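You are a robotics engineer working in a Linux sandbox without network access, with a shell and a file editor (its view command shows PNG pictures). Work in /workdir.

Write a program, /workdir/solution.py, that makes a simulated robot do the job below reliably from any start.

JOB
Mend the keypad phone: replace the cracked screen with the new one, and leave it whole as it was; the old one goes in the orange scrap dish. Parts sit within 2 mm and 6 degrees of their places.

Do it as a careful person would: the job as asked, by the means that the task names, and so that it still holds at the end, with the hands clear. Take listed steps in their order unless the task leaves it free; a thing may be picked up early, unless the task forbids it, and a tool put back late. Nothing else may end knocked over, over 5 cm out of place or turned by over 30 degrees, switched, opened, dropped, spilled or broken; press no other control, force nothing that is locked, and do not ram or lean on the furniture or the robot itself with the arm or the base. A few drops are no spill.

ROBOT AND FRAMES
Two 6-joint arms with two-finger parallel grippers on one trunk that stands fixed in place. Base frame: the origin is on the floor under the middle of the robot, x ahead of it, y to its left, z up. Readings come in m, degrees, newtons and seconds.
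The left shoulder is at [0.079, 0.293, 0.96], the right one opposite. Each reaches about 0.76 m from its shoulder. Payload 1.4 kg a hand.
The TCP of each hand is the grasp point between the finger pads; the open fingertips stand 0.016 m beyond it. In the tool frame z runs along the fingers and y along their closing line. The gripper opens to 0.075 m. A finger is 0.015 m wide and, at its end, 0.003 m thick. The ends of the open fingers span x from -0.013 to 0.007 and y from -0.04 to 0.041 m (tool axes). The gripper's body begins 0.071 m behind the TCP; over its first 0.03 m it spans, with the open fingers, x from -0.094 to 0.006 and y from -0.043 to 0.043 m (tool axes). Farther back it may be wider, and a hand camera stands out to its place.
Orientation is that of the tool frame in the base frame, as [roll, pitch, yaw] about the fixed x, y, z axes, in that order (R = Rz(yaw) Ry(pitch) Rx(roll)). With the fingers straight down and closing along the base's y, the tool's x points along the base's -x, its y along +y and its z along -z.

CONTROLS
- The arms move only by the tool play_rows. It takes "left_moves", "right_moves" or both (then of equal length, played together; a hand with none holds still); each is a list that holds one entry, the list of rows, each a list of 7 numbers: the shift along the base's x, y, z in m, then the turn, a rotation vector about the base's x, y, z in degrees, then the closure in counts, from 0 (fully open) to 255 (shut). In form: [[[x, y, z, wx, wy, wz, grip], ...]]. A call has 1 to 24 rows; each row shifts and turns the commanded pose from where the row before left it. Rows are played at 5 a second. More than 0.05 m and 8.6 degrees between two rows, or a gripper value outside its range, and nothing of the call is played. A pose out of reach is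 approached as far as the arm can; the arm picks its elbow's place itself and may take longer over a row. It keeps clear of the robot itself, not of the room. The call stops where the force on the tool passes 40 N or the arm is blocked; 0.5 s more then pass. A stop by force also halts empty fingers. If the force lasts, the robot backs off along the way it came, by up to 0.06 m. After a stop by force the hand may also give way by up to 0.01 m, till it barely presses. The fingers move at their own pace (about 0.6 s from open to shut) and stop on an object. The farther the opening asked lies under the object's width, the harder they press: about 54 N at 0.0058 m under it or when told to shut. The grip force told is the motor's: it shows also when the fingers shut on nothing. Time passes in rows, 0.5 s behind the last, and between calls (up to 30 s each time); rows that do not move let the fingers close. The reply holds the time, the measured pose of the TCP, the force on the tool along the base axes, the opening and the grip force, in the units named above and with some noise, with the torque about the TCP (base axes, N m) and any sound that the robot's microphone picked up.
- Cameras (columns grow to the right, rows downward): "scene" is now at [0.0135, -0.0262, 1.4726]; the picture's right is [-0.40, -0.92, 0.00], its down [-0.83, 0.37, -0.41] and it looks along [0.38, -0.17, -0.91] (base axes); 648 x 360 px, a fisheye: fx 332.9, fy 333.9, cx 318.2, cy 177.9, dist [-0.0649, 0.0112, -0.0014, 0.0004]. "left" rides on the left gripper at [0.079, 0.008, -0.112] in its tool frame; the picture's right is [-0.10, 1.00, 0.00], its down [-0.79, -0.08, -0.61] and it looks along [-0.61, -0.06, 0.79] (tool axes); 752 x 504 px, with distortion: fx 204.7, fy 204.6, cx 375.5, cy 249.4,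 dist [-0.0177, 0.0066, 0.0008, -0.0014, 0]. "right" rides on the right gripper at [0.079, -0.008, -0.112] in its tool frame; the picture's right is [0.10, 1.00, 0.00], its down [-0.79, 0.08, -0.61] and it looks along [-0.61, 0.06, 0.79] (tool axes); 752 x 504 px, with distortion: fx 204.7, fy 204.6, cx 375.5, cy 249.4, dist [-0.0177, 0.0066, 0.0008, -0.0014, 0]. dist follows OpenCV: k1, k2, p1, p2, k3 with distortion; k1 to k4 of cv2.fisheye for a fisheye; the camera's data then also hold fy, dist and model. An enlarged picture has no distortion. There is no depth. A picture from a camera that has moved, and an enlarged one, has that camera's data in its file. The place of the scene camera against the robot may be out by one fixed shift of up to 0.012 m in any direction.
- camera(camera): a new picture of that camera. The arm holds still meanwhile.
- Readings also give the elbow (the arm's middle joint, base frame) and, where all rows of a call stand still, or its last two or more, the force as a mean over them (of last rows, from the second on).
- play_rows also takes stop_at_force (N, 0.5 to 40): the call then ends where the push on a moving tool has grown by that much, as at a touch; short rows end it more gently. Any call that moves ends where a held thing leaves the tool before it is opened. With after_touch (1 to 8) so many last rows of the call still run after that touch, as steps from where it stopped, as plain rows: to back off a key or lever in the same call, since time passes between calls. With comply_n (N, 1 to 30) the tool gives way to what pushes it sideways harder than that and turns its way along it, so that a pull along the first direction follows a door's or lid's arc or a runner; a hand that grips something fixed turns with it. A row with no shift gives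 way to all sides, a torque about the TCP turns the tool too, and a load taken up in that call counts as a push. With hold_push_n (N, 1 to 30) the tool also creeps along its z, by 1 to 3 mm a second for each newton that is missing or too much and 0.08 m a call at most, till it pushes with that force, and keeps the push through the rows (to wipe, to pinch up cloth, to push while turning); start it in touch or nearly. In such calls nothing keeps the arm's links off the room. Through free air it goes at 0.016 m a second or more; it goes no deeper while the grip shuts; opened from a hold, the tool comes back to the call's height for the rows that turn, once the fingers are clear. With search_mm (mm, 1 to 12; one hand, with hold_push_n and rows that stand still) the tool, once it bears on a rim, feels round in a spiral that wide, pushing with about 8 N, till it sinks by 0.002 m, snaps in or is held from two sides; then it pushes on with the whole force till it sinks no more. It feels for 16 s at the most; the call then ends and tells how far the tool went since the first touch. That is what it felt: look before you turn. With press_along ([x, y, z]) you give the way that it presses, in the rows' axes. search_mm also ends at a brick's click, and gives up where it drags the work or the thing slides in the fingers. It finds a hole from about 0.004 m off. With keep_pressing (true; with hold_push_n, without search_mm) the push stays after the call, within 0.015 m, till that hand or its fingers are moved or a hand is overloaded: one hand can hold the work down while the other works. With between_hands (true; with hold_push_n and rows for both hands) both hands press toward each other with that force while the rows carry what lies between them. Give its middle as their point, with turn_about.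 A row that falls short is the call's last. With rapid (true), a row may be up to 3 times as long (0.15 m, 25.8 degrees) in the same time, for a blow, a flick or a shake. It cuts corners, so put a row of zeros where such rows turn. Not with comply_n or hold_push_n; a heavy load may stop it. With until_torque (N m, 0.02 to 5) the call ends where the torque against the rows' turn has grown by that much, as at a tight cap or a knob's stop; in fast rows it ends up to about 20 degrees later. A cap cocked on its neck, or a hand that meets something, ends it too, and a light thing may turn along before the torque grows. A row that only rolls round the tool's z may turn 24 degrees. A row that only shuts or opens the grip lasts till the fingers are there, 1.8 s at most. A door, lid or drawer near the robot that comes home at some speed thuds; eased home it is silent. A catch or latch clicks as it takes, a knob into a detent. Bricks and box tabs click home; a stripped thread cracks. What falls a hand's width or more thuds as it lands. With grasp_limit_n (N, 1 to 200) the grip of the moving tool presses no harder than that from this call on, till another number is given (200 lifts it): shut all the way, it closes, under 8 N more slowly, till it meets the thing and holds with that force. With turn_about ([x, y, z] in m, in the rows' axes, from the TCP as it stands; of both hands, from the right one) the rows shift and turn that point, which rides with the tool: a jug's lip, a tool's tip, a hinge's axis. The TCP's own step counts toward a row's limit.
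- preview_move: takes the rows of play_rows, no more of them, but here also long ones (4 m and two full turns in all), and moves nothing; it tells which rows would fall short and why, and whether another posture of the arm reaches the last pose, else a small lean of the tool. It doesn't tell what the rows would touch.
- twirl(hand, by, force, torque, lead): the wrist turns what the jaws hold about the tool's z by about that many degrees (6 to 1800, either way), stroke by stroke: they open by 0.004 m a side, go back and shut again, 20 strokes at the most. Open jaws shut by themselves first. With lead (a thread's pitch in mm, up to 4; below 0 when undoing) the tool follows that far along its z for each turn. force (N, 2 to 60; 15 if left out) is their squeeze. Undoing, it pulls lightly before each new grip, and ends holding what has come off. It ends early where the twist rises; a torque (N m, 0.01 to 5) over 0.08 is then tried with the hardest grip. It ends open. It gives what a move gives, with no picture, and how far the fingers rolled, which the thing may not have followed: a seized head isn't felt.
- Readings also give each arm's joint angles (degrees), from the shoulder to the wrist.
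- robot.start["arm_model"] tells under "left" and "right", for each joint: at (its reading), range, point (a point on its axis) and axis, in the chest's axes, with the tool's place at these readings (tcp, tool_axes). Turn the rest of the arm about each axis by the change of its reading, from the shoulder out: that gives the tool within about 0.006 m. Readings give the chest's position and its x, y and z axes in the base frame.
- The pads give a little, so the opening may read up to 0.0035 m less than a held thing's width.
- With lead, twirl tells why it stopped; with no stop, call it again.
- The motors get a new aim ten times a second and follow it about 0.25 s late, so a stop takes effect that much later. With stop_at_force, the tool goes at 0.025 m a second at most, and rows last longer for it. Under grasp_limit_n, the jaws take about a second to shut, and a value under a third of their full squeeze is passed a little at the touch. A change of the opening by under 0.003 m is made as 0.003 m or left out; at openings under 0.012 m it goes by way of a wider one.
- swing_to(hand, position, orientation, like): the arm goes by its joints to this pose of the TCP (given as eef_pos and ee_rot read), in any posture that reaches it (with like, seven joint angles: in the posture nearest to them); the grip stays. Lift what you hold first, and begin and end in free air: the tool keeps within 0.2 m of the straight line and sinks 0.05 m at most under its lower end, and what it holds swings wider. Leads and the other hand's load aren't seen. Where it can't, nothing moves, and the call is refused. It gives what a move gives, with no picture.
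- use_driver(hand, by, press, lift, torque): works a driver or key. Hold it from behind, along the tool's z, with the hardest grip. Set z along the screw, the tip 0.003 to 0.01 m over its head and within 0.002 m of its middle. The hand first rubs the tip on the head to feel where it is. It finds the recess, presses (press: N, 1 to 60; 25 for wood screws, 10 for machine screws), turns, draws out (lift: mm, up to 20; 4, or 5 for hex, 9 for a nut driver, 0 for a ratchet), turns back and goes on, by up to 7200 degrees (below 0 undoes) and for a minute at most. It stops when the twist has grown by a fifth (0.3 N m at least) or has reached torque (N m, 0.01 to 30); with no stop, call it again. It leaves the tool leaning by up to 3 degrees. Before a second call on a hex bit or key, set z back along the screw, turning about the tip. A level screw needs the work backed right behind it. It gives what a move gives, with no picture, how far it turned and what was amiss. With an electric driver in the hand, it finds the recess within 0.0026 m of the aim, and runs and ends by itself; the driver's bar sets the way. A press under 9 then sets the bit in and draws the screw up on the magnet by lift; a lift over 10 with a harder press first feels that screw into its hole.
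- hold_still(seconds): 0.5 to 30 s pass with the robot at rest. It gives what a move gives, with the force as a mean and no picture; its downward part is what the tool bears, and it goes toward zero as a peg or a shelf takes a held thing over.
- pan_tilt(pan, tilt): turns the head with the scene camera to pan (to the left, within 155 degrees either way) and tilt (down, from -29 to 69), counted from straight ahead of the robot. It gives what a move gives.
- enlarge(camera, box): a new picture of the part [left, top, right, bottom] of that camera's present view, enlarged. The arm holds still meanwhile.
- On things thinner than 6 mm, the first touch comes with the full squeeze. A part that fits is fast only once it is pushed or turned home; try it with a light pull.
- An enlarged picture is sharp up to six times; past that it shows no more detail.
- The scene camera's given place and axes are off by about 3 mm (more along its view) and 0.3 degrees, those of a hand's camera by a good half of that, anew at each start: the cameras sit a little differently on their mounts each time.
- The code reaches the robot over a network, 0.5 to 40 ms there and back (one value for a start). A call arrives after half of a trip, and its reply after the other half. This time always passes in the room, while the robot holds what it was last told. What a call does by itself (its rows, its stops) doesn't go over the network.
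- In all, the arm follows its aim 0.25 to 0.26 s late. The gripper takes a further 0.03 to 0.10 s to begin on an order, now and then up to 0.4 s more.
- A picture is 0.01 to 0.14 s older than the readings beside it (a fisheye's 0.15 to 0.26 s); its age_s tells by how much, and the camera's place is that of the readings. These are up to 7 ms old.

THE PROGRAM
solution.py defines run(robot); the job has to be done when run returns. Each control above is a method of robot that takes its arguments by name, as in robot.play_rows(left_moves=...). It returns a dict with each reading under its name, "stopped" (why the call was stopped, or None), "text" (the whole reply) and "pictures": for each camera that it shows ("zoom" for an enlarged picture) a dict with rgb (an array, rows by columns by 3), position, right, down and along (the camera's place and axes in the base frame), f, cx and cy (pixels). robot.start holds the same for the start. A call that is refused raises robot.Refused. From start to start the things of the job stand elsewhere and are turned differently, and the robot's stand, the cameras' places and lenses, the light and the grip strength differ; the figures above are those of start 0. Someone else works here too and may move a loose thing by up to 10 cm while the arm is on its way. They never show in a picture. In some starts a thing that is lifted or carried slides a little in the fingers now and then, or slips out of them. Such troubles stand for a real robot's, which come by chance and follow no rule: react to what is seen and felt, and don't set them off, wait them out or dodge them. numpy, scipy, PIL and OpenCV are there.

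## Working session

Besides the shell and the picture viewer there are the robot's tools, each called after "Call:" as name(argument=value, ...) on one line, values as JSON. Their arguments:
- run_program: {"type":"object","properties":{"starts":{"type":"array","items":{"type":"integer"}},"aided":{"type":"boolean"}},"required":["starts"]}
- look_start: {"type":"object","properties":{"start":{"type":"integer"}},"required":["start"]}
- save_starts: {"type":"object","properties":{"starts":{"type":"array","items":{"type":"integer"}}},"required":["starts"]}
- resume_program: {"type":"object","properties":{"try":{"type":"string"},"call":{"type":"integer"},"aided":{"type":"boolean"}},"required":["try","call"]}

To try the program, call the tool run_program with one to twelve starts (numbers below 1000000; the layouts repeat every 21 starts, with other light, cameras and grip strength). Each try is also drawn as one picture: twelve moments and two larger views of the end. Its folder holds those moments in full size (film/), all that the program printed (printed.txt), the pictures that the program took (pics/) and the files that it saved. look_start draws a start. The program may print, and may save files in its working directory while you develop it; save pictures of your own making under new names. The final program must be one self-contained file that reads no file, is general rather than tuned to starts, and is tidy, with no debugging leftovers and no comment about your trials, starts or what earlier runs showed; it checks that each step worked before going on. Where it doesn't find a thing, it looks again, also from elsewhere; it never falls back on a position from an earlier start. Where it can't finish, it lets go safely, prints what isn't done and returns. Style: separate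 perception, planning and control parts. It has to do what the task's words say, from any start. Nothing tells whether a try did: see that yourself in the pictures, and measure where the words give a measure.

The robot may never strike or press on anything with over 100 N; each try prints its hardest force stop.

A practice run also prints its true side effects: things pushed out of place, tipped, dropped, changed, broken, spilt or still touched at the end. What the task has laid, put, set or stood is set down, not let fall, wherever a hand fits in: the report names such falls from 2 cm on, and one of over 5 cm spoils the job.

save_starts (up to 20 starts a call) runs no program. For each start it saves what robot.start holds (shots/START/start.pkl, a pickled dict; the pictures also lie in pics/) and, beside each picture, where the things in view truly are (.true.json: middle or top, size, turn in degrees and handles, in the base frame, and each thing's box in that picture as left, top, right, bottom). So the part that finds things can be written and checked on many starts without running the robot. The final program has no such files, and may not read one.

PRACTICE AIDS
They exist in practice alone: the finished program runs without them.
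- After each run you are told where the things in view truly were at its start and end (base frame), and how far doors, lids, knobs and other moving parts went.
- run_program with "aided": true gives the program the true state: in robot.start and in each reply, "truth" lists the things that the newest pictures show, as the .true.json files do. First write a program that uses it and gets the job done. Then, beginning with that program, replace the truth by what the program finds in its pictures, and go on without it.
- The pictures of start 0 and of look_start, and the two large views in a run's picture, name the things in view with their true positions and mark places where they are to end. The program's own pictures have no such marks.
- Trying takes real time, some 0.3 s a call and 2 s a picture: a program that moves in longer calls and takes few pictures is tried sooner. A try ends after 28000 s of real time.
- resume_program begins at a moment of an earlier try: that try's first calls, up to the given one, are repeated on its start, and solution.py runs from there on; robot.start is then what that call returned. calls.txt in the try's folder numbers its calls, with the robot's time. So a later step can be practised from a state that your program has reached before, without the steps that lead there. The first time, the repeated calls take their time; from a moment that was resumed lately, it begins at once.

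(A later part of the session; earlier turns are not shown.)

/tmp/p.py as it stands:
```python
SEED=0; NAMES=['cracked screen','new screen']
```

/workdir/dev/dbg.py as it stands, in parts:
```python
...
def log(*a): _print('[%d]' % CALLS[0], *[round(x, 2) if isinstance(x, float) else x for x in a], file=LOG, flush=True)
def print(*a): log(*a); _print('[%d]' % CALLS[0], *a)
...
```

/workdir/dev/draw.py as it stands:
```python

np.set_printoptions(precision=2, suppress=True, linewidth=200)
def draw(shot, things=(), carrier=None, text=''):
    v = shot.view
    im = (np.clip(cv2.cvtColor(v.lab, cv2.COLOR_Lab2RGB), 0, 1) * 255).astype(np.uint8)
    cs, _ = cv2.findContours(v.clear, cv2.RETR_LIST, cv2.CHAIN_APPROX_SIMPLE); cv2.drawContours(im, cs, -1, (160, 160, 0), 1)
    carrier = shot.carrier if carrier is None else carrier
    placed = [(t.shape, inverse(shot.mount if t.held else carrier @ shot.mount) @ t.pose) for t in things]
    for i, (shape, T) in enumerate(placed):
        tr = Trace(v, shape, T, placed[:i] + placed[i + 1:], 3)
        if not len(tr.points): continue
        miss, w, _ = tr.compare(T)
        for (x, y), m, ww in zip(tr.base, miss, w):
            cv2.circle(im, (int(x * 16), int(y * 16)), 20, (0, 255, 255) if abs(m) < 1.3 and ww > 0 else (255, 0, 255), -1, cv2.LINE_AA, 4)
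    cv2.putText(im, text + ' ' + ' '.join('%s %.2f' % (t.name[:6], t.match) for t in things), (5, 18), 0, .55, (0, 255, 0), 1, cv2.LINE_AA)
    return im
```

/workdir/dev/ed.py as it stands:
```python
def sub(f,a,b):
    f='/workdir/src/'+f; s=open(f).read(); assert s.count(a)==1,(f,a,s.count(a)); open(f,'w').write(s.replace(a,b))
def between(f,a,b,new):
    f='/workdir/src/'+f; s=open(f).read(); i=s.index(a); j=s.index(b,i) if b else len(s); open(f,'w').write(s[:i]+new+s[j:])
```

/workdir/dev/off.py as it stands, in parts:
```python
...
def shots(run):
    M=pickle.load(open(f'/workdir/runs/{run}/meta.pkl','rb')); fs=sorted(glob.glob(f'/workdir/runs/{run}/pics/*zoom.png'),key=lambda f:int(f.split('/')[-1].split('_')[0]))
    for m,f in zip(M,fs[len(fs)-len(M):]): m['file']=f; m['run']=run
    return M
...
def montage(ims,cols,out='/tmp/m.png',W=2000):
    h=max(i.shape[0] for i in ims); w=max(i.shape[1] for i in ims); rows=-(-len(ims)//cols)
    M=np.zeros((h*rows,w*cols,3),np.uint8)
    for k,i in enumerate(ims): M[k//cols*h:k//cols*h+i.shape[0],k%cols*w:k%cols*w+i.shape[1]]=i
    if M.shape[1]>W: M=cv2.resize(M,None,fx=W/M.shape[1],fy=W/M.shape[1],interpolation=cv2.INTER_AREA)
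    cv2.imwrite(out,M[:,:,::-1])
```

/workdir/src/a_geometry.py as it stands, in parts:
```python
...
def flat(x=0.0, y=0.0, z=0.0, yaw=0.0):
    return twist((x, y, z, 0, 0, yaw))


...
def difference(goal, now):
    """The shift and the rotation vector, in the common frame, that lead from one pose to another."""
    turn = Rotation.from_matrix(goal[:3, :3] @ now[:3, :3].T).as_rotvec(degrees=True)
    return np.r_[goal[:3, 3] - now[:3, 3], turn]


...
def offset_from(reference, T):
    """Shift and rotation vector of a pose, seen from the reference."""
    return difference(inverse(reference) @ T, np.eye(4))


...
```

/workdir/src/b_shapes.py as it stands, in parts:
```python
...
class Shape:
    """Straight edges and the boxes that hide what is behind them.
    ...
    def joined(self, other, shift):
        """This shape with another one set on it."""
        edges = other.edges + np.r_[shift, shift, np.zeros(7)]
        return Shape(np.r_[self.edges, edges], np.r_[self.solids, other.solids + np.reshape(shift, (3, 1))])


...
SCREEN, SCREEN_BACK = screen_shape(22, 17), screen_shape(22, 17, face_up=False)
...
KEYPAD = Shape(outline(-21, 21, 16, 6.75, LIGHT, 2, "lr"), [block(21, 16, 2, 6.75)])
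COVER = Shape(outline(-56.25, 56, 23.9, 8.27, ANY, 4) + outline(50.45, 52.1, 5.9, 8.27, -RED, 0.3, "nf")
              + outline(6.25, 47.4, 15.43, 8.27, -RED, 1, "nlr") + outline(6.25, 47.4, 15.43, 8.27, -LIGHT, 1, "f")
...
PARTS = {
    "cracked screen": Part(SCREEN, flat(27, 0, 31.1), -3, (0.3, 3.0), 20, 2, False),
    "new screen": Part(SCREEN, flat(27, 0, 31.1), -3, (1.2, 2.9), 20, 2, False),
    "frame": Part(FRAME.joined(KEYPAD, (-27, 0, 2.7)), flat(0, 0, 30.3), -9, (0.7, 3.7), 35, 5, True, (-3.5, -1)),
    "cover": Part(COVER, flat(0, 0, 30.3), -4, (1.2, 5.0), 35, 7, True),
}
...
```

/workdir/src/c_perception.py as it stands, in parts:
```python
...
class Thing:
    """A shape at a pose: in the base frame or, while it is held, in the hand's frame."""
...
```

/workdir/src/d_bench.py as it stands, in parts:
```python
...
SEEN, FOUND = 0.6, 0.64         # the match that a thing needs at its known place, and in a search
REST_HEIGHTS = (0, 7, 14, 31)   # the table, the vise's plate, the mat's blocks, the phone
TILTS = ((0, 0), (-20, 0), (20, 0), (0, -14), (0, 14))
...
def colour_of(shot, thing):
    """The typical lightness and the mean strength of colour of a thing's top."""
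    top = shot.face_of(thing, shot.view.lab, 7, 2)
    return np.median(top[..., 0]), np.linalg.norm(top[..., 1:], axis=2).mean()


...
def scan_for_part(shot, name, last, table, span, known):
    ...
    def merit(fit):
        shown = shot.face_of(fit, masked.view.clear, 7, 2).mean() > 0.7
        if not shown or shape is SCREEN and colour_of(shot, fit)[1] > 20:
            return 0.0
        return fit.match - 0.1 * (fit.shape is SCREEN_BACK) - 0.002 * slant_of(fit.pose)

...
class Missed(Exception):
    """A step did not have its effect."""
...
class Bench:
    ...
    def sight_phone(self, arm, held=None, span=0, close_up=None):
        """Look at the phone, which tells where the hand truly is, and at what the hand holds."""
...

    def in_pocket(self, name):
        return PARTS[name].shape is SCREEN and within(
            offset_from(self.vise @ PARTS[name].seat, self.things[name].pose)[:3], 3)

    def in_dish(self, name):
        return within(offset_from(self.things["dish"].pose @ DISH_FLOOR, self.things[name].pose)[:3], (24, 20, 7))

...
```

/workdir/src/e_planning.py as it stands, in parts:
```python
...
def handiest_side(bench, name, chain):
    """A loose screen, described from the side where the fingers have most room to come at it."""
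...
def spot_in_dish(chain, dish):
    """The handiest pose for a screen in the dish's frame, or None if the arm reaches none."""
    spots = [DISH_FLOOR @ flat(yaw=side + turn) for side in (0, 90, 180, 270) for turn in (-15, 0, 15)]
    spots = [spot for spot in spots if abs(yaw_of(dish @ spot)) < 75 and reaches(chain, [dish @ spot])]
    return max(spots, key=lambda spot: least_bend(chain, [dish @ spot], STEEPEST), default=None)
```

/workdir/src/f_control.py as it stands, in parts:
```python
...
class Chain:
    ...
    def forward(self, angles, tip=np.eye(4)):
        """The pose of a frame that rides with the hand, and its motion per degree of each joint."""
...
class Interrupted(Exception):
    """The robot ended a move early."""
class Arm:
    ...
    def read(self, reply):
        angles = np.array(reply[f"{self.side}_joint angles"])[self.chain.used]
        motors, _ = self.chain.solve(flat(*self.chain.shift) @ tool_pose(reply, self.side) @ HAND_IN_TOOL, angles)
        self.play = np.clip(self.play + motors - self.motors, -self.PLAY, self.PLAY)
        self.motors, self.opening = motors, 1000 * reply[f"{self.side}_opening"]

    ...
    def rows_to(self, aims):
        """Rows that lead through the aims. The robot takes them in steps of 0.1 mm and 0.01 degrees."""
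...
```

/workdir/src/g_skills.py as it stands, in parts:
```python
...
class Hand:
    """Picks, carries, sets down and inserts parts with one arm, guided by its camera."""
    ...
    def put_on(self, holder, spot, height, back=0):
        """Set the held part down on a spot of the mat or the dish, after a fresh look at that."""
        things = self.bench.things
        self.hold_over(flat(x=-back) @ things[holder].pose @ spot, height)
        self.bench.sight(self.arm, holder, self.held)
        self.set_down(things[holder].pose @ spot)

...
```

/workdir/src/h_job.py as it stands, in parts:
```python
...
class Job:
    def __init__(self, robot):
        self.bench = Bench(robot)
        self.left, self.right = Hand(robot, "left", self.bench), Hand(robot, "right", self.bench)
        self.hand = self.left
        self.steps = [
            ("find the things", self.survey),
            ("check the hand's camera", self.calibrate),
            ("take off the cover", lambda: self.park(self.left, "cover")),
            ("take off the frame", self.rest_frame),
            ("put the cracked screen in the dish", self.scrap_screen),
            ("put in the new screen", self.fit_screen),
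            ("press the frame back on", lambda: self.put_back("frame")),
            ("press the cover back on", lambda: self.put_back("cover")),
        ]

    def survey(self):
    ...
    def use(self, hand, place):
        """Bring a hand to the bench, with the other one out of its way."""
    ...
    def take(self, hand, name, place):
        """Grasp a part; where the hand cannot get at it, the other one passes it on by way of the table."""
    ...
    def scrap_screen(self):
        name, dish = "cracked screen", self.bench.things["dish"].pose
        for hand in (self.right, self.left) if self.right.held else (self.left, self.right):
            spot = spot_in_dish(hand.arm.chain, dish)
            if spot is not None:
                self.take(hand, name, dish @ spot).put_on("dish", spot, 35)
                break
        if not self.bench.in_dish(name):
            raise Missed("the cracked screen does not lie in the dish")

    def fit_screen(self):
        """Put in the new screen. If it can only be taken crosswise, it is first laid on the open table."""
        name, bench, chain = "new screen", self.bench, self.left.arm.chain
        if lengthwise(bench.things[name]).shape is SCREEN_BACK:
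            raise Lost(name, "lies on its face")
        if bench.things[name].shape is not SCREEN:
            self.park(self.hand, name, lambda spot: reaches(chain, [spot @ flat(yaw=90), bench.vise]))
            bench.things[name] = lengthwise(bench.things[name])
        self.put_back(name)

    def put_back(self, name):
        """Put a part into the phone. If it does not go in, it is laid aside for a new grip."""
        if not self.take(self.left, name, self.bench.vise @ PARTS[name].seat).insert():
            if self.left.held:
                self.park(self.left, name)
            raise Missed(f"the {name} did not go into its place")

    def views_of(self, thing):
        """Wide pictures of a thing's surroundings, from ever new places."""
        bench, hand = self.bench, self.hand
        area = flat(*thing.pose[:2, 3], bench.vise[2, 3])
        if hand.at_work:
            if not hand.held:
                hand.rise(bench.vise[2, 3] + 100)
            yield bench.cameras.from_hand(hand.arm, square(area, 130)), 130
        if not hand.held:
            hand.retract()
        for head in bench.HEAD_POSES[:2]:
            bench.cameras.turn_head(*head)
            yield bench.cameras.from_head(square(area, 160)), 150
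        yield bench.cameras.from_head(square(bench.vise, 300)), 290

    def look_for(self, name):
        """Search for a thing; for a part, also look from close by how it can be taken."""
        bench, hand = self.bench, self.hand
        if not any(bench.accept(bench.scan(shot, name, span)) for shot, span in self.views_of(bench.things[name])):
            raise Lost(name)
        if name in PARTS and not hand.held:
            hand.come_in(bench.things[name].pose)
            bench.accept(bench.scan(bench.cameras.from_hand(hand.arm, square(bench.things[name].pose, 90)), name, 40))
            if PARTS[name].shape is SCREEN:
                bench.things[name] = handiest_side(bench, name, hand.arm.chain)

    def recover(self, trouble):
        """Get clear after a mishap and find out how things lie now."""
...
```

Call:
resume_program(try="053_start40", call=106)

```text
start 40: the program ran to its end; ended at 179 s after 1 calls; force stops 0; side effects: none; picture: runs/061_start40/film.png
truly, at the start (base frame, m): new screen middle [0.435, 0.05, 0.766], turned -93.0 degrees; keypad middle [0.388, -0.05, 0.786], turned -90.0 degrees; front cover middle [0.415, -0.05, 0.784], turned -90.0 degrees; cracked screen middle [0.442, -0.05, 0.783], turned -90.0 degrees; orange scrap dish top [0.435, -0.234, 0.754], turned -71.0 degrees; screen rest middle [0.379, 0.087, 0.757], turned -93.0 degrees; scrap dish middle [0.435, -0.234, 0.76], turned -71.0 degrees; kitchen scale tare button middle [0.534, 0.015, 0.769], slid to -0.0 (shut 0.0, open 0.002); kitchen scale middle [0.62, 0.07, 0.759], turned -90.0 degrees
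truly, at the end (base frame, m): new screen middle [0.435, 0.05, 0.766], turned -93.0 degrees; keypad middle [0.385, 0.118, 0.769], turned -93.0 degrees; screen frame middle [0.412, 0.116, 0.766], turned -93.0 degrees; front cover middle [0.345, -0.147, 0.754], turned -90.0 degrees; cracked screen middle [0.439, -0.223, 0.756], turned -91.0 degrees; orange scrap dish top [0.435, -0.234, 0.754], turned -71.0 degrees; scrap dish middle [0.435, -0.234, 0.76], turned -71.0 degrees; precision screwdriver middle [0.641, -0.367, 0.758], turned -57.0 degrees; kitchen scale tare button middle [0.534, 0.015, 0.769], slid to -0.0 (shut 0.0, open 0.002); silicone work mat middle [0.678, -0.352, 0.751], turned -90.0 degrees; tweezers middle [0.635, -0.431, 0.757], turned 22.0 degrees; tweezer leg middle [0.641, -0.432, 0.757], turned to -0.0 degrees (shut 0.0, open 3.0); glue tube middle [0.753, -0.248, 0.763], turned -123.0 degrees; screen rest middle [0.379, 0.087, 0.757], turned -93.0 degrees; kitchen scale middle [0.62, 0.07, 0.759], turned -90.0 degrees; cracked phone middle [0.65, -0.528, 0.757], turned -98.0 degrees
truly, parts that move: kitchen scale tare button slides from 0 (shut) to 2 (open) mm: -0 at the start, -0 to -0 on the way, -0 at the end; tweezer leg turns from 0 (shut) to 3 (open) degrees: -0 at the start, -0 to -0 on the way, -0 at the end
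```

```bash
cd /workdir; python3 - <<'EOF'
exec(open('/workdir/dev/ed.py').read())
between('h_job.py','        name, dish = "cracked screen"','    def fit_screen','''        name, dish = "cracked screen", self.bench.things["dish"].pose
        for hand in (self.right, self.left) if self.right.held else (self.left, self.right):
            spot = spot_in_dish(hand.arm.chain, dish)
            if spot is not None and not self.bench.in_dish(name):
                self.take(hand, name, dish @ spot).put_on("dish", spot, 35)
                break
        if not self.bench.in_dish(name):
            raise Missed("the cracked screen does not lie in the dish")

''')
sub('h_job.py','''lambda: self.put_back("cover")),
''','''lambda: self.put_back("cover")),
            ("see the keypad in its place", self.check_keypad),
''')
sub('h_job.py','''    def views_of(''','''    def check_keypad(self):
        if not self.bench.shows_keypad(self.use(self.left, self.bench.vise).arm):
            raise Missed("the keypad is not in the phone")

    def views_of(''')
sub('d_bench.py','''    def in_pocket(self''','''    def shows_keypad(self, arm):
        """Whether grey keys, and not the green board, show in the cover's window."""
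        keypad = Thing("keypad", KEYPAD, self.vise @ PARTS["frame"].seat @ flat(*KEYPAD_IN_FRAME))
        log("keypad", colour_of(self.sight_phone(arm), keypad))
        return colour_of(self.sight_phone(arm), keypad)[1] < GREY_LIMIT

    def in_pocket(self''')
sub('d_bench.py','colour_of(shot, fit)[1] > 20:','colour_of(shot, fit)[1] > GREY_LIMIT:')
sub('d_bench.py','REST_HEIGHTS =','''GREY_LIMIT = 20                 # the strength of colour up to which a thing counts as grey
REST_HEIGHTS =''')
sub('b_shapes.py','FRAME.joined(KEYPAD, (-27, 0, 2.7))','FRAME.joined(KEYPAD, KEYPAD_IN_FRAME)')
sub('b_shapes.py','''COVER = Shape(''','''KEYPAD_IN_FRAME = (-27, 0, 2.7)
COVER = Shape(''')
sub('h_job.py','''            if PARTS[name].shape is SCREEN:
                bench.things[name] = handiest_side(bench, name, hand.arm.chain)
''','''            if PARTS[name].shape is SCREEN:
                bench.things[name] = handiest_side(bench, name, hand.arm.chain)
            log("found", name, bench.things[name].match, offset_from(bench.vise, bench.things[name].pose), bench.things[name].shape.size, len(bench.things[name].shape.edges))
''')
EOF
cat > dev/drop.py <<'EOF'

_run0 = run
def run(robot):
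    rng = np.random.default_rng(int(robot.start['pictures']['scene']['rgb'].astype(np.int64).sum()) + SEED)
    want = dict(todo=list(NAMES) if ALL else [rng.choice(NAMES)], skip=rng.integers(0, 2), armed=False)
    travel, play = Hand.travel, Arm.play_aims
    def travel2(self, goal):
        if self.held in want['todo'] and np.linalg.norm(difference(goal, self.arm.hand)[:2]) > 45:
            if self.held in ('frame', 'cover') and want['skip'] and want.setdefault('first', self.bench.seated[:]) == self.bench.seated and 'new screen' not in self.bench.seated: pass
            else: want['armed'] = self.held
        travel(self, goal)
    def play2(self, aims, **o):
        xy = np.array([self.chain.forward(a)[0][:2, 3] for a in aims]); d = np.linalg.norm(xy - xy[0], axis=1)
        if want['armed'] and d[-1] > 35:
            share = rng.uniform(0.08, 0.92)
            k = int(np.argmax(d > share * d[-1])); aims = aims[:k + 2]; rows = self.rows_to(aims)
            for r in rows[k:]: r[6] = 255 * (1 - (self.opening + 6) / 75)
            rows = rows + [[0, 0, 0, 0, 0, 0, rows[-1][6]], [0, 0, 0, 0, 0, 0, 255.0]]
            for f in range(0, len(rows), 24): self.read(self.robot.play_rows(**{f"{self.side}_moves": [rows[f:f + 24]]}))
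            self.aim = aims[-1]; print('DROP', want['armed'], round(share, 2)); want['todo'].remove(want['armed']); want['armed'] = False
            raise Interrupted('dropped')
        play(self, aims, **o)
    Hand.travel, Arm.play_aims = travel2, play2
    _run0(robot)
EOF
printf '\nSEED=0; ALL=True; NAMES=["cracked screen","new screen"]\n' > /tmp/p.py; dev/build.sh dev/draw.py dev/dbg.py /tmp/p.py dev/drop.py; python3 -m pyflakes solution.py 2>/dev/null | head; python3 -c "import solution"
```

```text
(no output)
```

Call:
run_program(starts=[0,1,2,3,4,5,6,7,8,9,10,11])

```text
start 0: the program ran to its end; ended at 268 s after 175 calls; force stops 0; side effects: none; picture: runs/062_start0/film.png
truly, at the start (base frame, m): new screen middle [0.539, 0.177, 0.766], turned -92.0 degrees; keypad middle [0.488, 0.1, 0.786], turned -90.0 degrees; front cover middle [0.515, 0.1, 0.784], turned -90.0 degrees; cracked screen middle [0.542, 0.1, 0.783], turned -90.0 degrees; orange scrap dish top [0.515, -0.026, 0.754], turned -92.0 degrees; scrap dish middle [0.515, -0.026, 0.76], turned -92.0 degrees; screen rest middle [0.483, 0.213, 0.757], turned -92.0 degrees
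truly, at the end (base frame, m): new screen middle [0.543, 0.149, 0.763], turned 88.0 degrees; keypad middle [0.483, 0.245, 0.769], turned -92.0 degrees; screen frame middle [0.509, 0.244, 0.766], turned -92.0 degrees; front cover middle [0.421, -0.021, 0.754], turned 180.0 degrees; cracked screen middle [0.516, -0.024, 0.756], turned -108.0 degrees; orange scrap dish top [0.515, -0.026, 0.754], turned -92.0 degrees; screen rest middle [0.483, 0.213, 0.757], turned -92.0 degrees
truly, parts that move: kitchen scale tare button slides from 0 (shut) to 2 (open) mm: -0 at the start, -0 to -0 on the way, -0 at the end; tweezer leg turns from 0 (shut) to 3 (open) degrees: -0 at the start, -0 to -0 on the way, -0 at the end
[89] DROP cracked screen 0.17
[89] Trouble: dropped.
[147] DROP new screen 0.9
[147] Trouble: dropped.
[154] Trouble: the new screen lies on its face.
[159] Trouble: the new screen lies on its face.
[164] Trouble: the new screen lies on its face.
[169] Trouble: the new screen lies on its face.
[174] Trouble: the new screen lies on its face.
[175] Not done: put in the new screen; press the frame back on; press the cover back on; see the keypad in its place.

start 1: the program ran to its end; ended at 404 s after 246 calls; force stops 0; side effects: none; picture: runs/062_start1/film.png
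truly, at the start (base frame, m): new screen middle [0.445, 0.225, 0.766], turned -76.0 degrees; keypad middle [0.388, 0.1, 0.786], turned -90.0 degrees; front cover middle [0.415, 0.1, 0.784], turned -90.0 degrees; cracked screen middle [0.442, 0.1, 0.783], turned -90.0 degrees; orange scrap dish top [0.376, 0.002, 0.754], turned -88.0 degrees; scrap dish middle [0.376, 0.002, 0.76], turned -88.0 degrees; screen rest middle [0.38, 0.244, 0.757], turned -76.0 degrees; kitchen scale tare button middle [0.534, 0.165, 0.769], slid to -0.0 (shut 0.0, open 0.002); kitchen scale middle [0.62, 0.22, 0.759], turned -90.0 degrees
truly, at the end (base frame, m): new screen middle [0.453, 0.161, 0.752], turned 97.0 degrees; keypad middle [0.375, 0.278, 0.769], turned -76.0 degrees; screen frame middle [0.401, 0.284, 0.766], turned -76.0 degrees; front cover middle [0.27, 0.093, 0.754], turned 164.0 degrees; cracked screen middle [0.351, 0.022, 0.756], turned 169.0 degrees; orange scrap dish top [0.325, 0.014, 0.754], turned -100.0 degrees; screen rest middle [0.38, 0.244, 0.757], turned -76.0 degrees; kitchen scale tare button middle [0.534, 0.165, 0.769], slid to -0.0 (shut 0.0, open 0.002); scrap dish middle [0.325, 0.014, 0.76], turned -100.0 degrees
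truly, parts that move: kitchen scale tare button slides from 0 (shut) to 2 (open) mm: -0 at the start, -0 to -0 on the way, -0 at the end; tweezer leg turns from 0 (shut) to 3 (open) degrees: -0 at the start, -0 to -0 on the way, -0 at the end
[88] DROP cracked screen 0.83
[88] Trouble: dropped.
[131] Trouble: the jaws got no good grip on the cracked screen.
[172] Trouble: the jaws got no good grip on the cracked screen.
[192] Trouble: the cracked screen is not where it was expected.
[218] DROP new screen 0.68
[218] Trouble: dropped.
[225] Trouble: the new screen lies on its face.
[230] Trouble: the new screen lies on its face.
[235] Trouble: the new screen lies on its face.
[240] Trouble: the new screen lies on its face.
[245] Trouble: the new screen lies on its face.
[246] Not done: put in the new screen; press the frame back on; press the cover back on; see the keypad in its place.

start 2: the program ran to its end; ended at 424 s after 294 calls; force stops 0; side effects: none; picture: runs/062_start2/film.png
truly, at the start (base frame, m): new screen middle [0.446, 0.132, 0.766], turned -86.0 degrees; keypad middle [0.388, 0.0, 0.786], turned -90.0 degrees; front cover middle [0.415, 0.0, 0.784], turned -90.0 degrees; cracked screen middle [0.442, 0.0, 0.783], turned -90.0 degrees; orange scrap dish top [0.334, -0.184, 0.754], turned -124.0 degrees; screen rest middle [0.386, 0.162, 0.757], turned -86.0 degrees; scrap dish middle [0.334, -0.184, 0.76], turned -124.0 degrees; kitchen scale tare button middle [0.534, 0.065, 0.769], slid to -0.0 (shut 0.0, open 0.002); kitchen scale middle [0.62, 0.12, 0.759], turned -90.0 degrees
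truly, at the end (base frame, m): new screen middle [0.442, 0.0, 0.783], turned -90.0 degrees; keypad middle [0.388, 0.0, 0.786], turned -90.0 degrees; screen frame middle [0.415, 0.0, 0.783], turned -90.0 degrees; front cover middle [0.415, 0.0, 0.784], turned -90.0 degrees; cracked screen middle [0.334, -0.184, 0.756], turned -140.0 degrees; orange scrap dish top [0.334, -0.185, 0.754], turned -124.0 degrees; scrap dish middle [0.334, -0.185, 0.76], turned -124.0 degrees; screen rest middle [0.386, 0.162, 0.757], turned -86.0 degrees
truly, parts that move: kitchen scale tare button slides from 0 (shut) to 2 (open) mm: -0 at the start, -0 to -0 on the way, -0 at the end; tweezer leg turns from 0 (shut) to 3 (open) degrees: -0 at the start, -0 to -0 on the way, -0 at the end
[113] DROP cracked screen 0.11
[113] Trouble: dropped.
[163] DROP new screen 0.23
[163] Trouble: dropped.
[294] The phone is mended.

start 3: the program ran to its end; ended at 405 s after 274 calls; force stops 0; side effects: none; picture: runs/062_start3/film.png
truly, at the start (base frame, m): new screen middle [0.504, 0.27, 0.766], turned -89.0 degrees; keypad middle [0.438, 0.15, 0.786], turned -90.0 degrees; front cover middle [0.465, 0.15, 0.784], turned -90.0 degrees; cracked screen middle [0.492, 0.15, 0.783], turned -90.0 degrees; orange scrap dish top [0.458, 0.046, 0.754], turned -86.0 degrees; screen rest middle [0.445, 0.303, 0.757], turned -89.0 degrees; scrap dish middle [0.458, 0.046, 0.76], turned -86.0 degrees; kitchen scale tare button middle [0.584, 0.215, 0.769], slid to -0.0 (shut 0.0, open 0.002); kitchen scale middle [0.67, 0.27, 0.759], turned -90.0 degrees
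truly, at the end (base frame, m): new screen middle [0.492, 0.15, 0.783], turned -90.0 degrees; keypad middle [0.438, 0.15, 0.786], turned -90.0 degrees; screen frame middle [0.465, 0.15, 0.783], turned -90.0 degrees; front cover middle [0.465, 0.15, 0.784], turned -90.0 degrees; cracked screen middle [0.455, 0.05, 0.756], turned 168.0 degrees; orange scrap dish top [0.458, 0.047, 0.754], turned -86.0 degrees; screen rest middle [0.445, 0.308, 0.757], turned -88.0 degrees; kitchen scale tare button middle [0.584, 0.215, 0.769], slid to -0.0 (shut 0.0, open 0.002)
truly, parts that move: kitchen scale tare button slides from 0 (shut) to 2 (open) mm: -0 at the start, -0 to -0 on the way, -0 at the end; tweezer leg turns from 0 (shut) to 3 (open) degrees: -0 at the start, -0 to -0 on the way, -0 at the end
[86] DROP cracked screen 0.8
[86] Trouble: dropped.
[138] DROP new screen 0.57
[138] Trouble: dropped.
[274] The phone is mended.

start 4: the program ran to its end; ended at 302 s after 162 calls; force stops 0; side effects: none; picture: runs/062_start4/film.png
truly, at the start (base frame, m): new screen middle [0.55, 0.28, 0.766], turned -89.0 degrees; keypad middle [0.488, 0.15, 0.786], turned -90.0 degrees; front cover middle [0.515, 0.15, 0.784], turned -90.0 degrees; cracked screen middle [0.542, 0.15, 0.783], turned -90.0 degrees; orange scrap dish top [0.544, 0.027, 0.754], turned -61.0 degrees; screen rest middle [0.491, 0.313, 0.757], turned -89.0 degrees; scrap dish middle [0.544, 0.027, 0.76], turned -61.0 degrees; kitchen scale tare button middle [0.634, 0.215, 0.769], slid to -0.0 (shut 0.0, open 0.002)
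truly, at the end (base frame, m): new screen middle [0.55, 0.28, 0.766], turned -89.0 degrees; keypad middle [0.491, 0.344, 0.769], turned -89.0 degrees; screen frame middle [0.518, 0.344, 0.766], turned -89.0 degrees; front cover middle [0.431, 0.032, 0.754], turned -180.0 degrees; cracked screen middle [0.53, 0.084, 0.762], turned -151.0 degrees; orange scrap dish top [0.544, 0.027, 0.754], turned -61.0 degrees; screen rest middle [0.491, 0.313, 0.757], turned -89.0 degrees
truly, parts that move: kitchen scale tare button slides from 0 (shut) to 2 (open) mm: -0 at the start, -0 to -0 on the way, -0 at the end; tweezer leg turns from 0 (shut) to 3 (open) degrees: -0 at the start, -0 to -0 on the way, -0 at the end
[89] DROP cracked screen 0.7
[89] Trouble: dropped.
[100] Trouble: the cracked screen is not where it was expected.
[115] Trouble: the cracked screen is not where it was expected.
[130] Trouble: the cracked screen is not where it was expected.
[145] Trouble: the cracked screen is not where it was expected.
[160] Trouble: the cracked screen is not where it was expected.
[162] Not done: put the cracked screen in the dish; put in the new screen; press the frame back on; press the cover back on; see the keypad in its place.

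start 5: the program ran to its end; ended at 298 s after 171 calls; force stops 0; side effects: none; picture: runs/062_start5/film.png
truly, at the start (base frame, m): new screen middle [0.521, 0.183, 0.766], turned -91.0 degrees; keypad middle [0.488, 0.05, 0.786], turned -90.0 degrees; front cover middle [0.515, 0.05, 0.784], turned -90.0 degrees; cracked screen middle [0.542, 0.05, 0.783], turned -90.0 degrees; orange scrap dish top [0.466, -0.103, 0.754], turned -69.0 degrees; screen rest middle [0.464, 0.218, 0.757], turned -91.0 degrees; scrap dish middle [0.466, -0.103, 0.76], turned -69.0 degrees; kitchen scale tare button middle [0.634, 0.115, 0.769], slid to -0.0 (shut 0.0, open 0.002); kitchen scale middle [0.72, 0.17, 0.759], turned -90.0 degrees
truly, at the end (base frame, m): new screen middle [0.521, 0.183, 0.766], turned -91.0 degrees; keypad middle [0.465, 0.25, 0.769], turned -91.0 degrees; screen frame middle [0.492, 0.249, 0.766], turned -91.0 degrees; front cover middle [0.395, 0.082, 0.754], turned 180.0 degrees; cracked screen middle [0.515, -0.008, 0.752], turned -89.0 degrees; orange scrap dish top [0.466, -0.103, 0.754], turned -69.0 degrees; screen rest middle [0.464, 0.218, 0.757], turned -91.0 degrees; scrap dish middle [0.466, -0.103, 0.76], turned -69.0 degrees
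truly, parts that move: kitchen scale tare button slides from 0 (shut) to 2 (open) mm: -0 at the start, -0 to -0 on the way, -0 at the end; tweezer leg turns from 0 (shut) to 3 (open) degrees: -0 at the start, -0 to -0 on the way, -0 at the end
[87] DROP cracked screen 0.39
[87] Trouble: dropped.
[109] Trouble: the cracked screen is not where it was expected.
[123] Trouble: the cracked screen is not where it was expected.
[138] Trouble: the cracked screen is not where it was expected.
[153] Trouble: the cracked screen is not where it was expected.
[168] Trouble: the cracked screen is not where it was expected.
[171] Not done: put the cracked screen in the dish; put in the new screen; press the frame back on; press the cover back on; see the keypad in its place.

start 6: the program ran to its end; ended at 200 s after 134 calls; force stops 0; side effects: none; picture: runs/062_start6/film.png
truly, at the start (base frame, m): new screen middle [0.524, 0.233, 0.766], turned -95.0 degrees; keypad middle [0.488, 0.15, 0.786], turned -90.0 degrees; front cover middle [0.515, 0.15, 0.784], turned -90.0 degrees; cracked screen middle [0.542, 0.15, 0.783], turned -90.0 degrees; orange scrap dish top [0.496, -0.05, 0.754], turned -54.0 degrees; screen rest middle [0.469, 0.272, 0.757], turned -95.0 degrees; scrap dish middle [0.496, -0.05, 0.76], turned -54.0 degrees; kitchen scale tare button middle [0.634, 0.215, 0.769], slid to -0.0 (shut 0.0, open 0.002)
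truly, at the end (base frame, m): new screen middle [0.524, 0.233, 0.766], turned -95.0 degrees; keypad middle [0.474, 0.301, 0.769], turned -95.0 degrees; screen frame middle [0.501, 0.299, 0.766], turned -95.0 degrees; front cover middle [0.516, 0.06, 0.754], turned -90.0 degrees; cracked screen middle [0.521, 0.06, 0.761], turned -107.0 degrees; orange scrap dish top [0.496, -0.05, 0.754], turned -54.0 degrees; screen rest middle [0.469, 0.272, 0.757], turned -95.0 degrees; scrap dish middle [0.496, -0.05, 0.76], turned -54.0 degrees
truly, parts that move: kitchen scale tare button slides from 0 (shut) to 2 (open) mm: -0 at the start, -0 to -0 on the way, -0 at the end; tweezer leg turns from 0 (shut) to 3 (open) degrees: -0 at the start, -0 to -0 on the way, -0 at the end
[85] DROP cracked screen 0.53
[85] Trouble: dropped.
[97] Trouble: the cracked screen is not where it was expected.
[106] Trouble: the cracked screen is not where it was expected.
[115] Trouble: the cracked screen is not where it was expected.
[124] Trouble: the cracked screen is not where it was expected.
[133] Trouble: the cracked screen is not where it was expected.
[134] Not done: put the cracked screen in the dish; put in the new screen; press the frame back on; press the cover back on; see the keypad in its place.

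start 7: the program ran to its end; ended at 396 s after 169 calls; force stops 0; side effects: none; picture: runs/062_start7/film.png
truly, at the start (base frame, m): new screen middle [0.576, 0.24, 0.766], turned -103.0 degrees; keypad middle [0.538, 0.15, 0.786], turned -90.0 degrees; front cover middle [0.565, 0.15, 0.784], turned -90.0 degrees; cracked screen middle [0.592, 0.15, 0.783], turned -90.0 degrees; orange scrap dish top [0.467, 0.035, 0.754], turned -87.0 degrees; scrap dish middle [0.467, 0.035, 0.76], turned -87.0 degrees; screen rest middle [0.527, 0.286, 0.757], turned -103.0 degrees; kitchen scale tare button middle [0.684, 0.215, 0.769], slid to -0.0 (shut 0.0, open 0.002)
truly, at the end (base frame, m): new screen middle [0.573, 0.187, 0.76], turned -92.0 degrees; keypad middle [0.533, 0.317, 0.769], turned -103.0 degrees; screen frame middle [0.559, 0.311, 0.766], turned -103.0 degrees; front cover middle [0.604, 0.054, 0.754], turned -90.0 degrees; cracked screen middle [0.467, 0.036, 0.756], turned 78.0 degrees; orange scrap dish top [0.467, 0.035, 0.754], turned -87.0 degrees; screen rest middle [0.527, 0.286, 0.757], turned -103.0 degrees
truly, parts that move: kitchen scale tare button slides from 0 (shut) to 2 (open) mm: -0 at the start, -0 to -0 on the way, -0 at the end; tweezer leg turns from 0 (shut) to 3 (open) degrees: -0 at the start, -0 to -0 on the way, -0 at the end
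[109] DROP cracked screen 0.35
[109] Trouble: dropped.
[157] DROP new screen 0.33
[157] Trouble: dropped.
[164] Trouble: there is no room for the new screen.
[165] Trouble: there is no room for the new screen.
[166] Trouble: there is no room for the new screen.
[167] Trouble: there is no room for the new screen.
[168] Trouble: there is no room for the new screen.
[169] Not done: put in the new screen; press the frame back on; press the cover back on; see the keypad in its place.

start 8: the program ran to its end; ended at 471 s after 309 calls; force stops 0; side effects: none; picture: runs/062_start8/film.png
truly, at the start (base frame, m): new screen middle [0.439, 0.196, 0.766], turned -100.0 degrees; keypad middle [0.388, 0.1, 0.786], turned -90.0 degrees; front cover middle [0.415, 0.1, 0.784], turned -90.0 degrees; cracked screen middle [0.442, 0.1, 0.783], turned -90.0 degrees; orange scrap dish top [0.34, -0.001, 0.754], turned -105.0 degrees; scrap dish middle [0.34, -0.001, 0.76], turned -105.0 degrees; screen rest middle [0.387, 0.239, 0.757], turned -100.0 degrees; kitchen scale tare button middle [0.534, 0.165, 0.769], slid to -0.0 (shut 0.0, open 0.002); kitchen scale middle [0.62, 0.22, 0.759], turned -90.0 degrees
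truly, at the end (base frame, m): new screen middle [0.442, 0.1, 0.783], turned 90.0 degrees; keypad middle [0.388, 0.1, 0.786], turned -90.0 degrees; screen frame middle [0.415, 0.1, 0.783], turned -90.0 degrees; front cover middle [0.415, 0.1, 0.784], turned -90.0 degrees; cracked screen middle [0.335, -0.007, 0.756], turned 148.0 degrees; orange scrap dish top [0.336, -0.007, 0.754], turned -107.0 degrees; screen rest middle [0.387, 0.239, 0.757], turned -99.0 degrees; scrap dish middle [0.336, -0.007, 0.76], turned -107.0 degrees; kitchen scale tare button middle [0.534, 0.165, 0.769], slid to -0.0 (shut 0.0, open 0.002)
truly, parts that move: kitchen scale tare button slides from 0 (shut) to 2 (open) mm: -0 at the start, -0 to -0 on the way, -0 at the end; tweezer leg turns from 0 (shut) to 3 (open) degrees: -0 at the start, -0 to -0 on the way, -0 at the end
[89] DROP cracked screen 0.4
[89] Trouble: dropped.
[167] DROP new screen 0.51
[167] Trouble: dropped.
[309] The phone is mended.

start 9: the program ran to its end; ended at 529 s after 334 calls; force stops 0; side effects: none; picture: runs/062_start9/film.png
truly, at the start (base frame, m): new screen middle [0.553, 0.159, 0.766], turned -92.0 degrees; keypad middle [0.488, 0.05, 0.786], turned -90.0 degrees; front cover middle [0.515, 0.05, 0.784], turned -90.0 degrees; cracked screen middle [0.542, 0.05, 0.783], turned -90.0 degrees; orange scrap dish top [0.559, -0.085, 0.754], turned -87.0 degrees; screen rest middle [0.496, 0.194, 0.757], turned -92.0 degrees; kitchen scale tare button middle [0.634, 0.115, 0.769], slid to -0.0 (shut 0.0, open 0.002); scrap dish middle [0.559, -0.085, 0.76], turned -87.0 degrees; kitchen scale middle [0.72, 0.17, 0.759], turned -90.0 degrees
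truly, at the end (base frame, m): new screen middle [0.542, 0.05, 0.783], turned -90.0 degrees; keypad middle [0.488, 0.05, 0.786], turned -90.0 degrees; screen frame middle [0.515, 0.05, 0.783], turned -90.0 degrees; front cover middle [0.515, 0.05, 0.784], turned -90.0 degrees; cracked screen middle [0.554, -0.09, 0.756], turned -71.0 degrees; orange scrap dish top [0.56, -0.085, 0.754], turned -87.0 degrees; screen rest middle [0.496, 0.194, 0.757], turned -92.0 degrees
truly, parts that move: kitchen scale tare button slides from 0 (shut) to 2 (open) mm: -0 at the start, -0 to -0 on the way, -0 at the end; tweezer leg turns from 0 (shut) to 3 (open) degrees: -0 at the start, -0 to -0 on the way, -0 at the end
[106] DROP cracked screen 0.68
[106] Trouble: dropped.
[170] DROP new screen 0.33
[170] Trouble: dropped.
[334] The phone is mended.

start 10: the program ran to its end; ended at 417 s after 276 calls; force stops 0; side effects: none; picture: runs/062_start10/film.png
truly, at the start (base frame, m): new screen middle [0.481, 0.078, 0.766], turned -99.0 degrees; keypad middle [0.438, 0.0, 0.786], turned -90.0 degrees; front cover middle [0.465, 0.0, 0.784], turned -90.0 degrees; cracked screen middle [0.492, 0.0, 0.783], turned -90.0 degrees; orange scrap dish top [0.502, -0.107, 0.754], turned -118.0 degrees; screen rest middle [0.429, 0.12, 0.757], turned -99.0 degrees; kitchen scale tare button middle [0.584, 0.065, 0.769], slid to -0.0 (shut 0.0, open 0.002); scrap dish middle [0.502, -0.107, 0.76], turned -118.0 degrees; kitchen scale middle [0.67, 0.12, 0.759], turned -90.0 degrees
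truly, at the end (base frame, m): new screen middle [0.492, 0.0, 0.783], turned -90.0 degrees; keypad middle [0.438, 0.0, 0.786], turned -90.0 degrees; screen frame middle [0.465, 0.0, 0.783], turned -90.0 degrees; front cover middle [0.465, 0.0, 0.784], turned -90.0 degrees; cracked screen middle [0.501, -0.108, 0.756], turned -43.0 degrees; orange scrap dish top [0.502, -0.107, 0.754], turned -118.0 degrees; screen rest middle [0.429, 0.12, 0.757], turned -99.0 degrees; scrap dish middle [0.502, -0.107, 0.76], turned -118.0 degrees
truly, parts that move: kitchen scale tare button slides from 0 (shut) to 2 (open) mm: -0 at the start, -0 to -0 on the way, -0 at the end; tweezer leg turns from 0 (shut) to 3 (open) degrees: -0 at the start, -0 to -0 on the way, -0 at the end
[97] DROP cracked screen 0.52
[97] Trouble: dropped.
[149] DROP new screen 0.69
[149] Trouble: dropped.
[276] The phone is mended.

start 11: the program ran to its end; ended at 676 s after 441 calls; force stops 0; side effects: none; picture: runs/062_start11/film.png
truly, at the start (base frame, m): new screen middle [0.537, 0.162, 0.766], turned -79.0 degrees; keypad middle [0.488, 0.05, 0.786], turned -90.0 degrees; front cover middle [0.515, 0.05, 0.784], turned -90.0 degrees; cracked screen middle [0.542, 0.05, 0.783], turned -90.0 degrees; orange scrap dish top [0.494, -0.161, 0.754], turned -83.0 degrees; scrap dish middle [0.494, -0.161, 0.76], turned -83.0 degrees; screen rest middle [0.474, 0.183, 0.757], turned -79.0 degrees; kitchen scale tare button middle [0.634, 0.115, 0.769], slid to -0.0 (shut 0.0, open 0.002)
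truly, at the end (base frame, m): new screen middle [0.542, 0.05, 0.783], turned -90.0 degrees; keypad middle [0.488, 0.05, 0.786], turned -90.0 degrees; screen frame middle [0.515, 0.05, 0.783], turned -90.0 degrees; front cover middle [0.515, 0.05, 0.784], turned -90.0 degrees; cracked screen middle [0.495, -0.163, 0.756], turned -68.0 degrees; orange scrap dish top [0.494, -0.161, 0.754], turned -83.0 degrees; scrap dish middle [0.494, -0.161, 0.76], turned -83.0 degrees; screen rest middle [0.472, 0.189, 0.757], turned -77.0 degrees
truly, parts that move: kitchen scale tare button slides from 0 (shut) to 2 (open) mm: -0 at the start, -0 to -0 on the way, -0 at the end
[87] DROP cracked screen 0.89
[87] Trouble: dropped.
[144] DROP new screen 0.28
[144] Trouble: dropped.
[200] Trouble: the jaws got no good grip on the new screen.
[252] Trouble: the jaws got no good grip on the new screen.
[400] Trouble: the cover did not go into its place.
[441] The phone is mended.
```

```bash
cd /workdir; for s in 1 4 5 6 7 8 11; do echo "== $s"; grep -h "found\|DROP\|grip \|keypad \|Trouble" runs/062_start$s/log.txt | grep -v "frame\|cover\|face\|dropped" | cut -c1-130 | head -14; done; grep -h "keypad (" runs/062*/log.txt; grep cpu runs/062*/log.txt | cut -d' ' -f3 | tr '\n' ' '; python3 - <<'EOF'
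exec(open('/workdir/dev/off.py').read())
ims=[]
for s,c in ((1,88),(4,89),(5,87),(6,85)):
    r='062_start%d'%s
    M=[m for m in shots(r) if m['call']>c][:5]
    for m in M:
        im=cv2.imread(f"/workdir/runs/{r}/v{m['call']:03d}.jpg")[:,:,::-1]; ims.append(cv2.resize(im,None,fx=500/max(im.shape),fy=500/max(im.shape))[:340])
montage(ims,5,W=2000)
EOF
```

```text
== 1
[84] grip cracked screen 33.2 1.26 1.45 0.96
[88] DROP cracked screen 0.83
[95] found cracked screen 0.8 [-14.25 -75.85  11.64  19.53  18.85 -87.2 ] [44. 34.  4.] 14
[131] Trouble: the jaws got no good grip on the cracked screen.
[172] Trouble: the jaws got no good grip on the cracked screen.
[192] Trouble: the cracked screen is not where it was expected.
[204] found cracked screen 0.69 [-63.57 -78.65   3.55  -2.64   0.26 -11.57] [34. 44.  4.] 14
[214] grip new screen 33.2 1.36 1.72 0.96
[218] DROP new screen 0.68
[225] found new screen 0.83 [ 36.1   60.7    2.82  -1.31   0.94 -83.62] [34. 44.  4.] 9
[230] found new screen 0.84 [ 36.67  60.87   3.39  -1.17   0.78 -83.51] [34. 44.  4.] 9
[235] found new screen 0.84 [ 36.54  60.88   3.53  -1.19   0.89 -83.51] [34. 44.  4.] 9
[240] found new screen 0.84 [36.47 60.94  3.75 -0.11  1.28  6.48] [44. 34.  4.] 9
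[245] found new screen 0.84 [36.53 60.88  3.61 -0.2   1.2   6.46] [44. 34.  4.] 9
== 4
[85] grip cracked screen 33.0 2.18 2.5 0.69
[89] DROP cracked screen 0.7
[96] found cracked screen 0.74 [ 14.79 -66.73  11.8  -15.75 -27.04 -60.65] [44. 34.  4.] 14
[100] Trouble: the cracked screen is not where it was expected.
[111] found cracked screen 0.76 [ 14.94 -66.67  11.45 -15.08 -25.88 -60.32] [44. 34.  4.] 14
[115] Trouble: the cracked screen is not where it was expected.
[126] found cracked screen 0.67 [ 14.74 -66.71  11.79 -15.21 -25.46 -60.2 ] [44. 34.  4.] 14
[130] Trouble: the cracked screen is not where it was expected.
[141] found cracked screen 0.67 [ 14.89 -66.67  11.55 -14.98 -25.3  -60.2 ] [44. 34.  4.] 14
[145] Trouble: the cracked screen is not where it was expected.
[156] found cracked screen 0.72 [ 14.76 -66.81  11.96 -15.57 -26.34 -60.4 ] [44. 34.  4.] 14
[160] Trouble: the cracked screen is not where it was expected.
== 5
[83] grip cracked screen 32.8 1.87 1.9 0.77
[87] DROP cracked screen 0.39
[94] found cracked screen 0.91 [ -0.74 -58.68   4.95  13.44  -0.95  -8.42] [44. 34.  4.] 14
[109] Trouble: the cracked screen is not where it was expected.
[116] found cracked screen 0.96 [ -0.75 -58.6    1.17  -0.73  -0.48 -88.99] [34. 44.  4.] 14
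[123] Trouble: the cracked screen is not where it was expected.
[131] found cracked screen 0.96 [ -0.74 -58.62   1.18  -0.68  -0.38 -88.9 ] [34. 44.  4.] 14
[138] Trouble: the cracked screen is not where it was expected.
[146] found cracked screen 0.96 [ -0.83 -58.59   1.31  -0.73  -0.34 -88.91] [34. 44.  4.] 14
[153] Trouble: the cracked screen is not where it was expected.
[161] found cracked screen 0.96 [ -0.78 -58.6    1.17  -0.75  -0.43 -88.96] [34. 44.  4.] 14
[168] Trouble: the cracked screen is not where it was expected.
== 6
[81] grip cracked screen 32.9 1.64 1.38 0.75
[85] DROP cracked screen 0.53
[97] Trouble: the cracked screen is not where it was expected.
[106] Trouble: the cracked screen is not where it was expected.
[115] Trouble: the cracked screen is not where it was expected.
[124] Trouble: the cracked screen is not where it was expected.
[133] Trouble: the cracked screen is not where it was expected.
== 7
[105] grip cracked screen 33.0 1.95 1.8 0.76
[109] DROP cracked screen 0.35
[116] found cracked screen 0.77 [ -3.45 -57.99   9.7   -0.5   -0.43 -34.76] [44. 34.  4.] 9
[128] grip cracked screen 33.1 0.99 2.64 0.73
[153] grip new screen 33.0 1.95 2.4 0.79
[157] DROP new screen 0.33
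[164] found new screen 0.67 [ 8.88 37.47  8.37 -0.47 -0.52 87.87] [34. 44.  4.] 14
[164] Trouble: there is no room for the new screen.
[165] Trouble: there is no room for the new screen.
[166] Trouble: there is no room for the new screen.
[167] Trouble: there is no room for the new screen.
[168] Trouble: there is no room for the new screen.
== 8
[85] grip cracked screen 33.0 1.28 1.59 0.97
[89] DROP cracked screen 0.4
[96] found cracked screen 0.79 [ -18.85  -59.47    3.46   10.17    8.88 -103.28] [34. 44.  4.] 9
[137] grip cracked screen 43.2 1.89 1.58 0.91
[163] grip new screen 33.0 1.71 1.97 0.97
[167] DROP new screen 0.51
[174] found new screen 0.84 [ 16.46  46.3    5.16 -14.14  12.48  83.16] [34. 44.  4.] 14
[185] grip new screen 43.2 2.19 2.45 0.85
[213] grip new screen 33.0 2.84 3.13 0.97
[305] == see the keypad in its place None
[306] keypad (np.float32(94.22107), np.float32(5.9399076))
== 11
[83] grip cracked screen 33.0 1.42 1.65 0.71
[87] DROP cracked screen 0.89
[94] found cracked screen 0.9 [-101.48   -0.06    0.75   -0.64    0.6    -0.33] [44. 34.  4.] 14
[108] grip cracked screen 33.0 2.83 2.33 0.92
[140] grip new screen 33.0 2.14 2.93 0.88
[144] DROP new screen 0.28
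[151] found new screen 0.96 [36.09 62.35  1.83  0.54 -0.05 10.54] [44. 34.  4.] 14
[200] Trouble: the jaws got no good grip on the new screen.
[241] grip new screen 33.0 3.79 4.5 0.8
[251] grip new screen 33.0 3.73 3.4 0.82
[252] Trouble: the jaws got no good grip on the new screen.
[275] grip new screen 33.0 1.92 1.92 0.82
[437] == see the keypad in its place None
[438] keypad (np.float32(79.741646), np.float32(15.999666))
[273] keypad (np.float32(90.14612), np.float32(3.551811))
[438] keypad (np.float32(79.741646), np.float32(15.999666))
[291] keypad (np.float32(93.27009), np.float32(1.5349745))
[271] keypad (np.float32(88.90463), np.float32(11.301229))
[306] keypad (np.float32(94.22107), np.float32(5.9399076))
[331] keypad (np.float32(95.58339), np.float32(2.8423657))
44.32 49.13 39.94 42.28 33.23 26.16 56.75 47.69 44.62 597.23 28.77 61.36 
```

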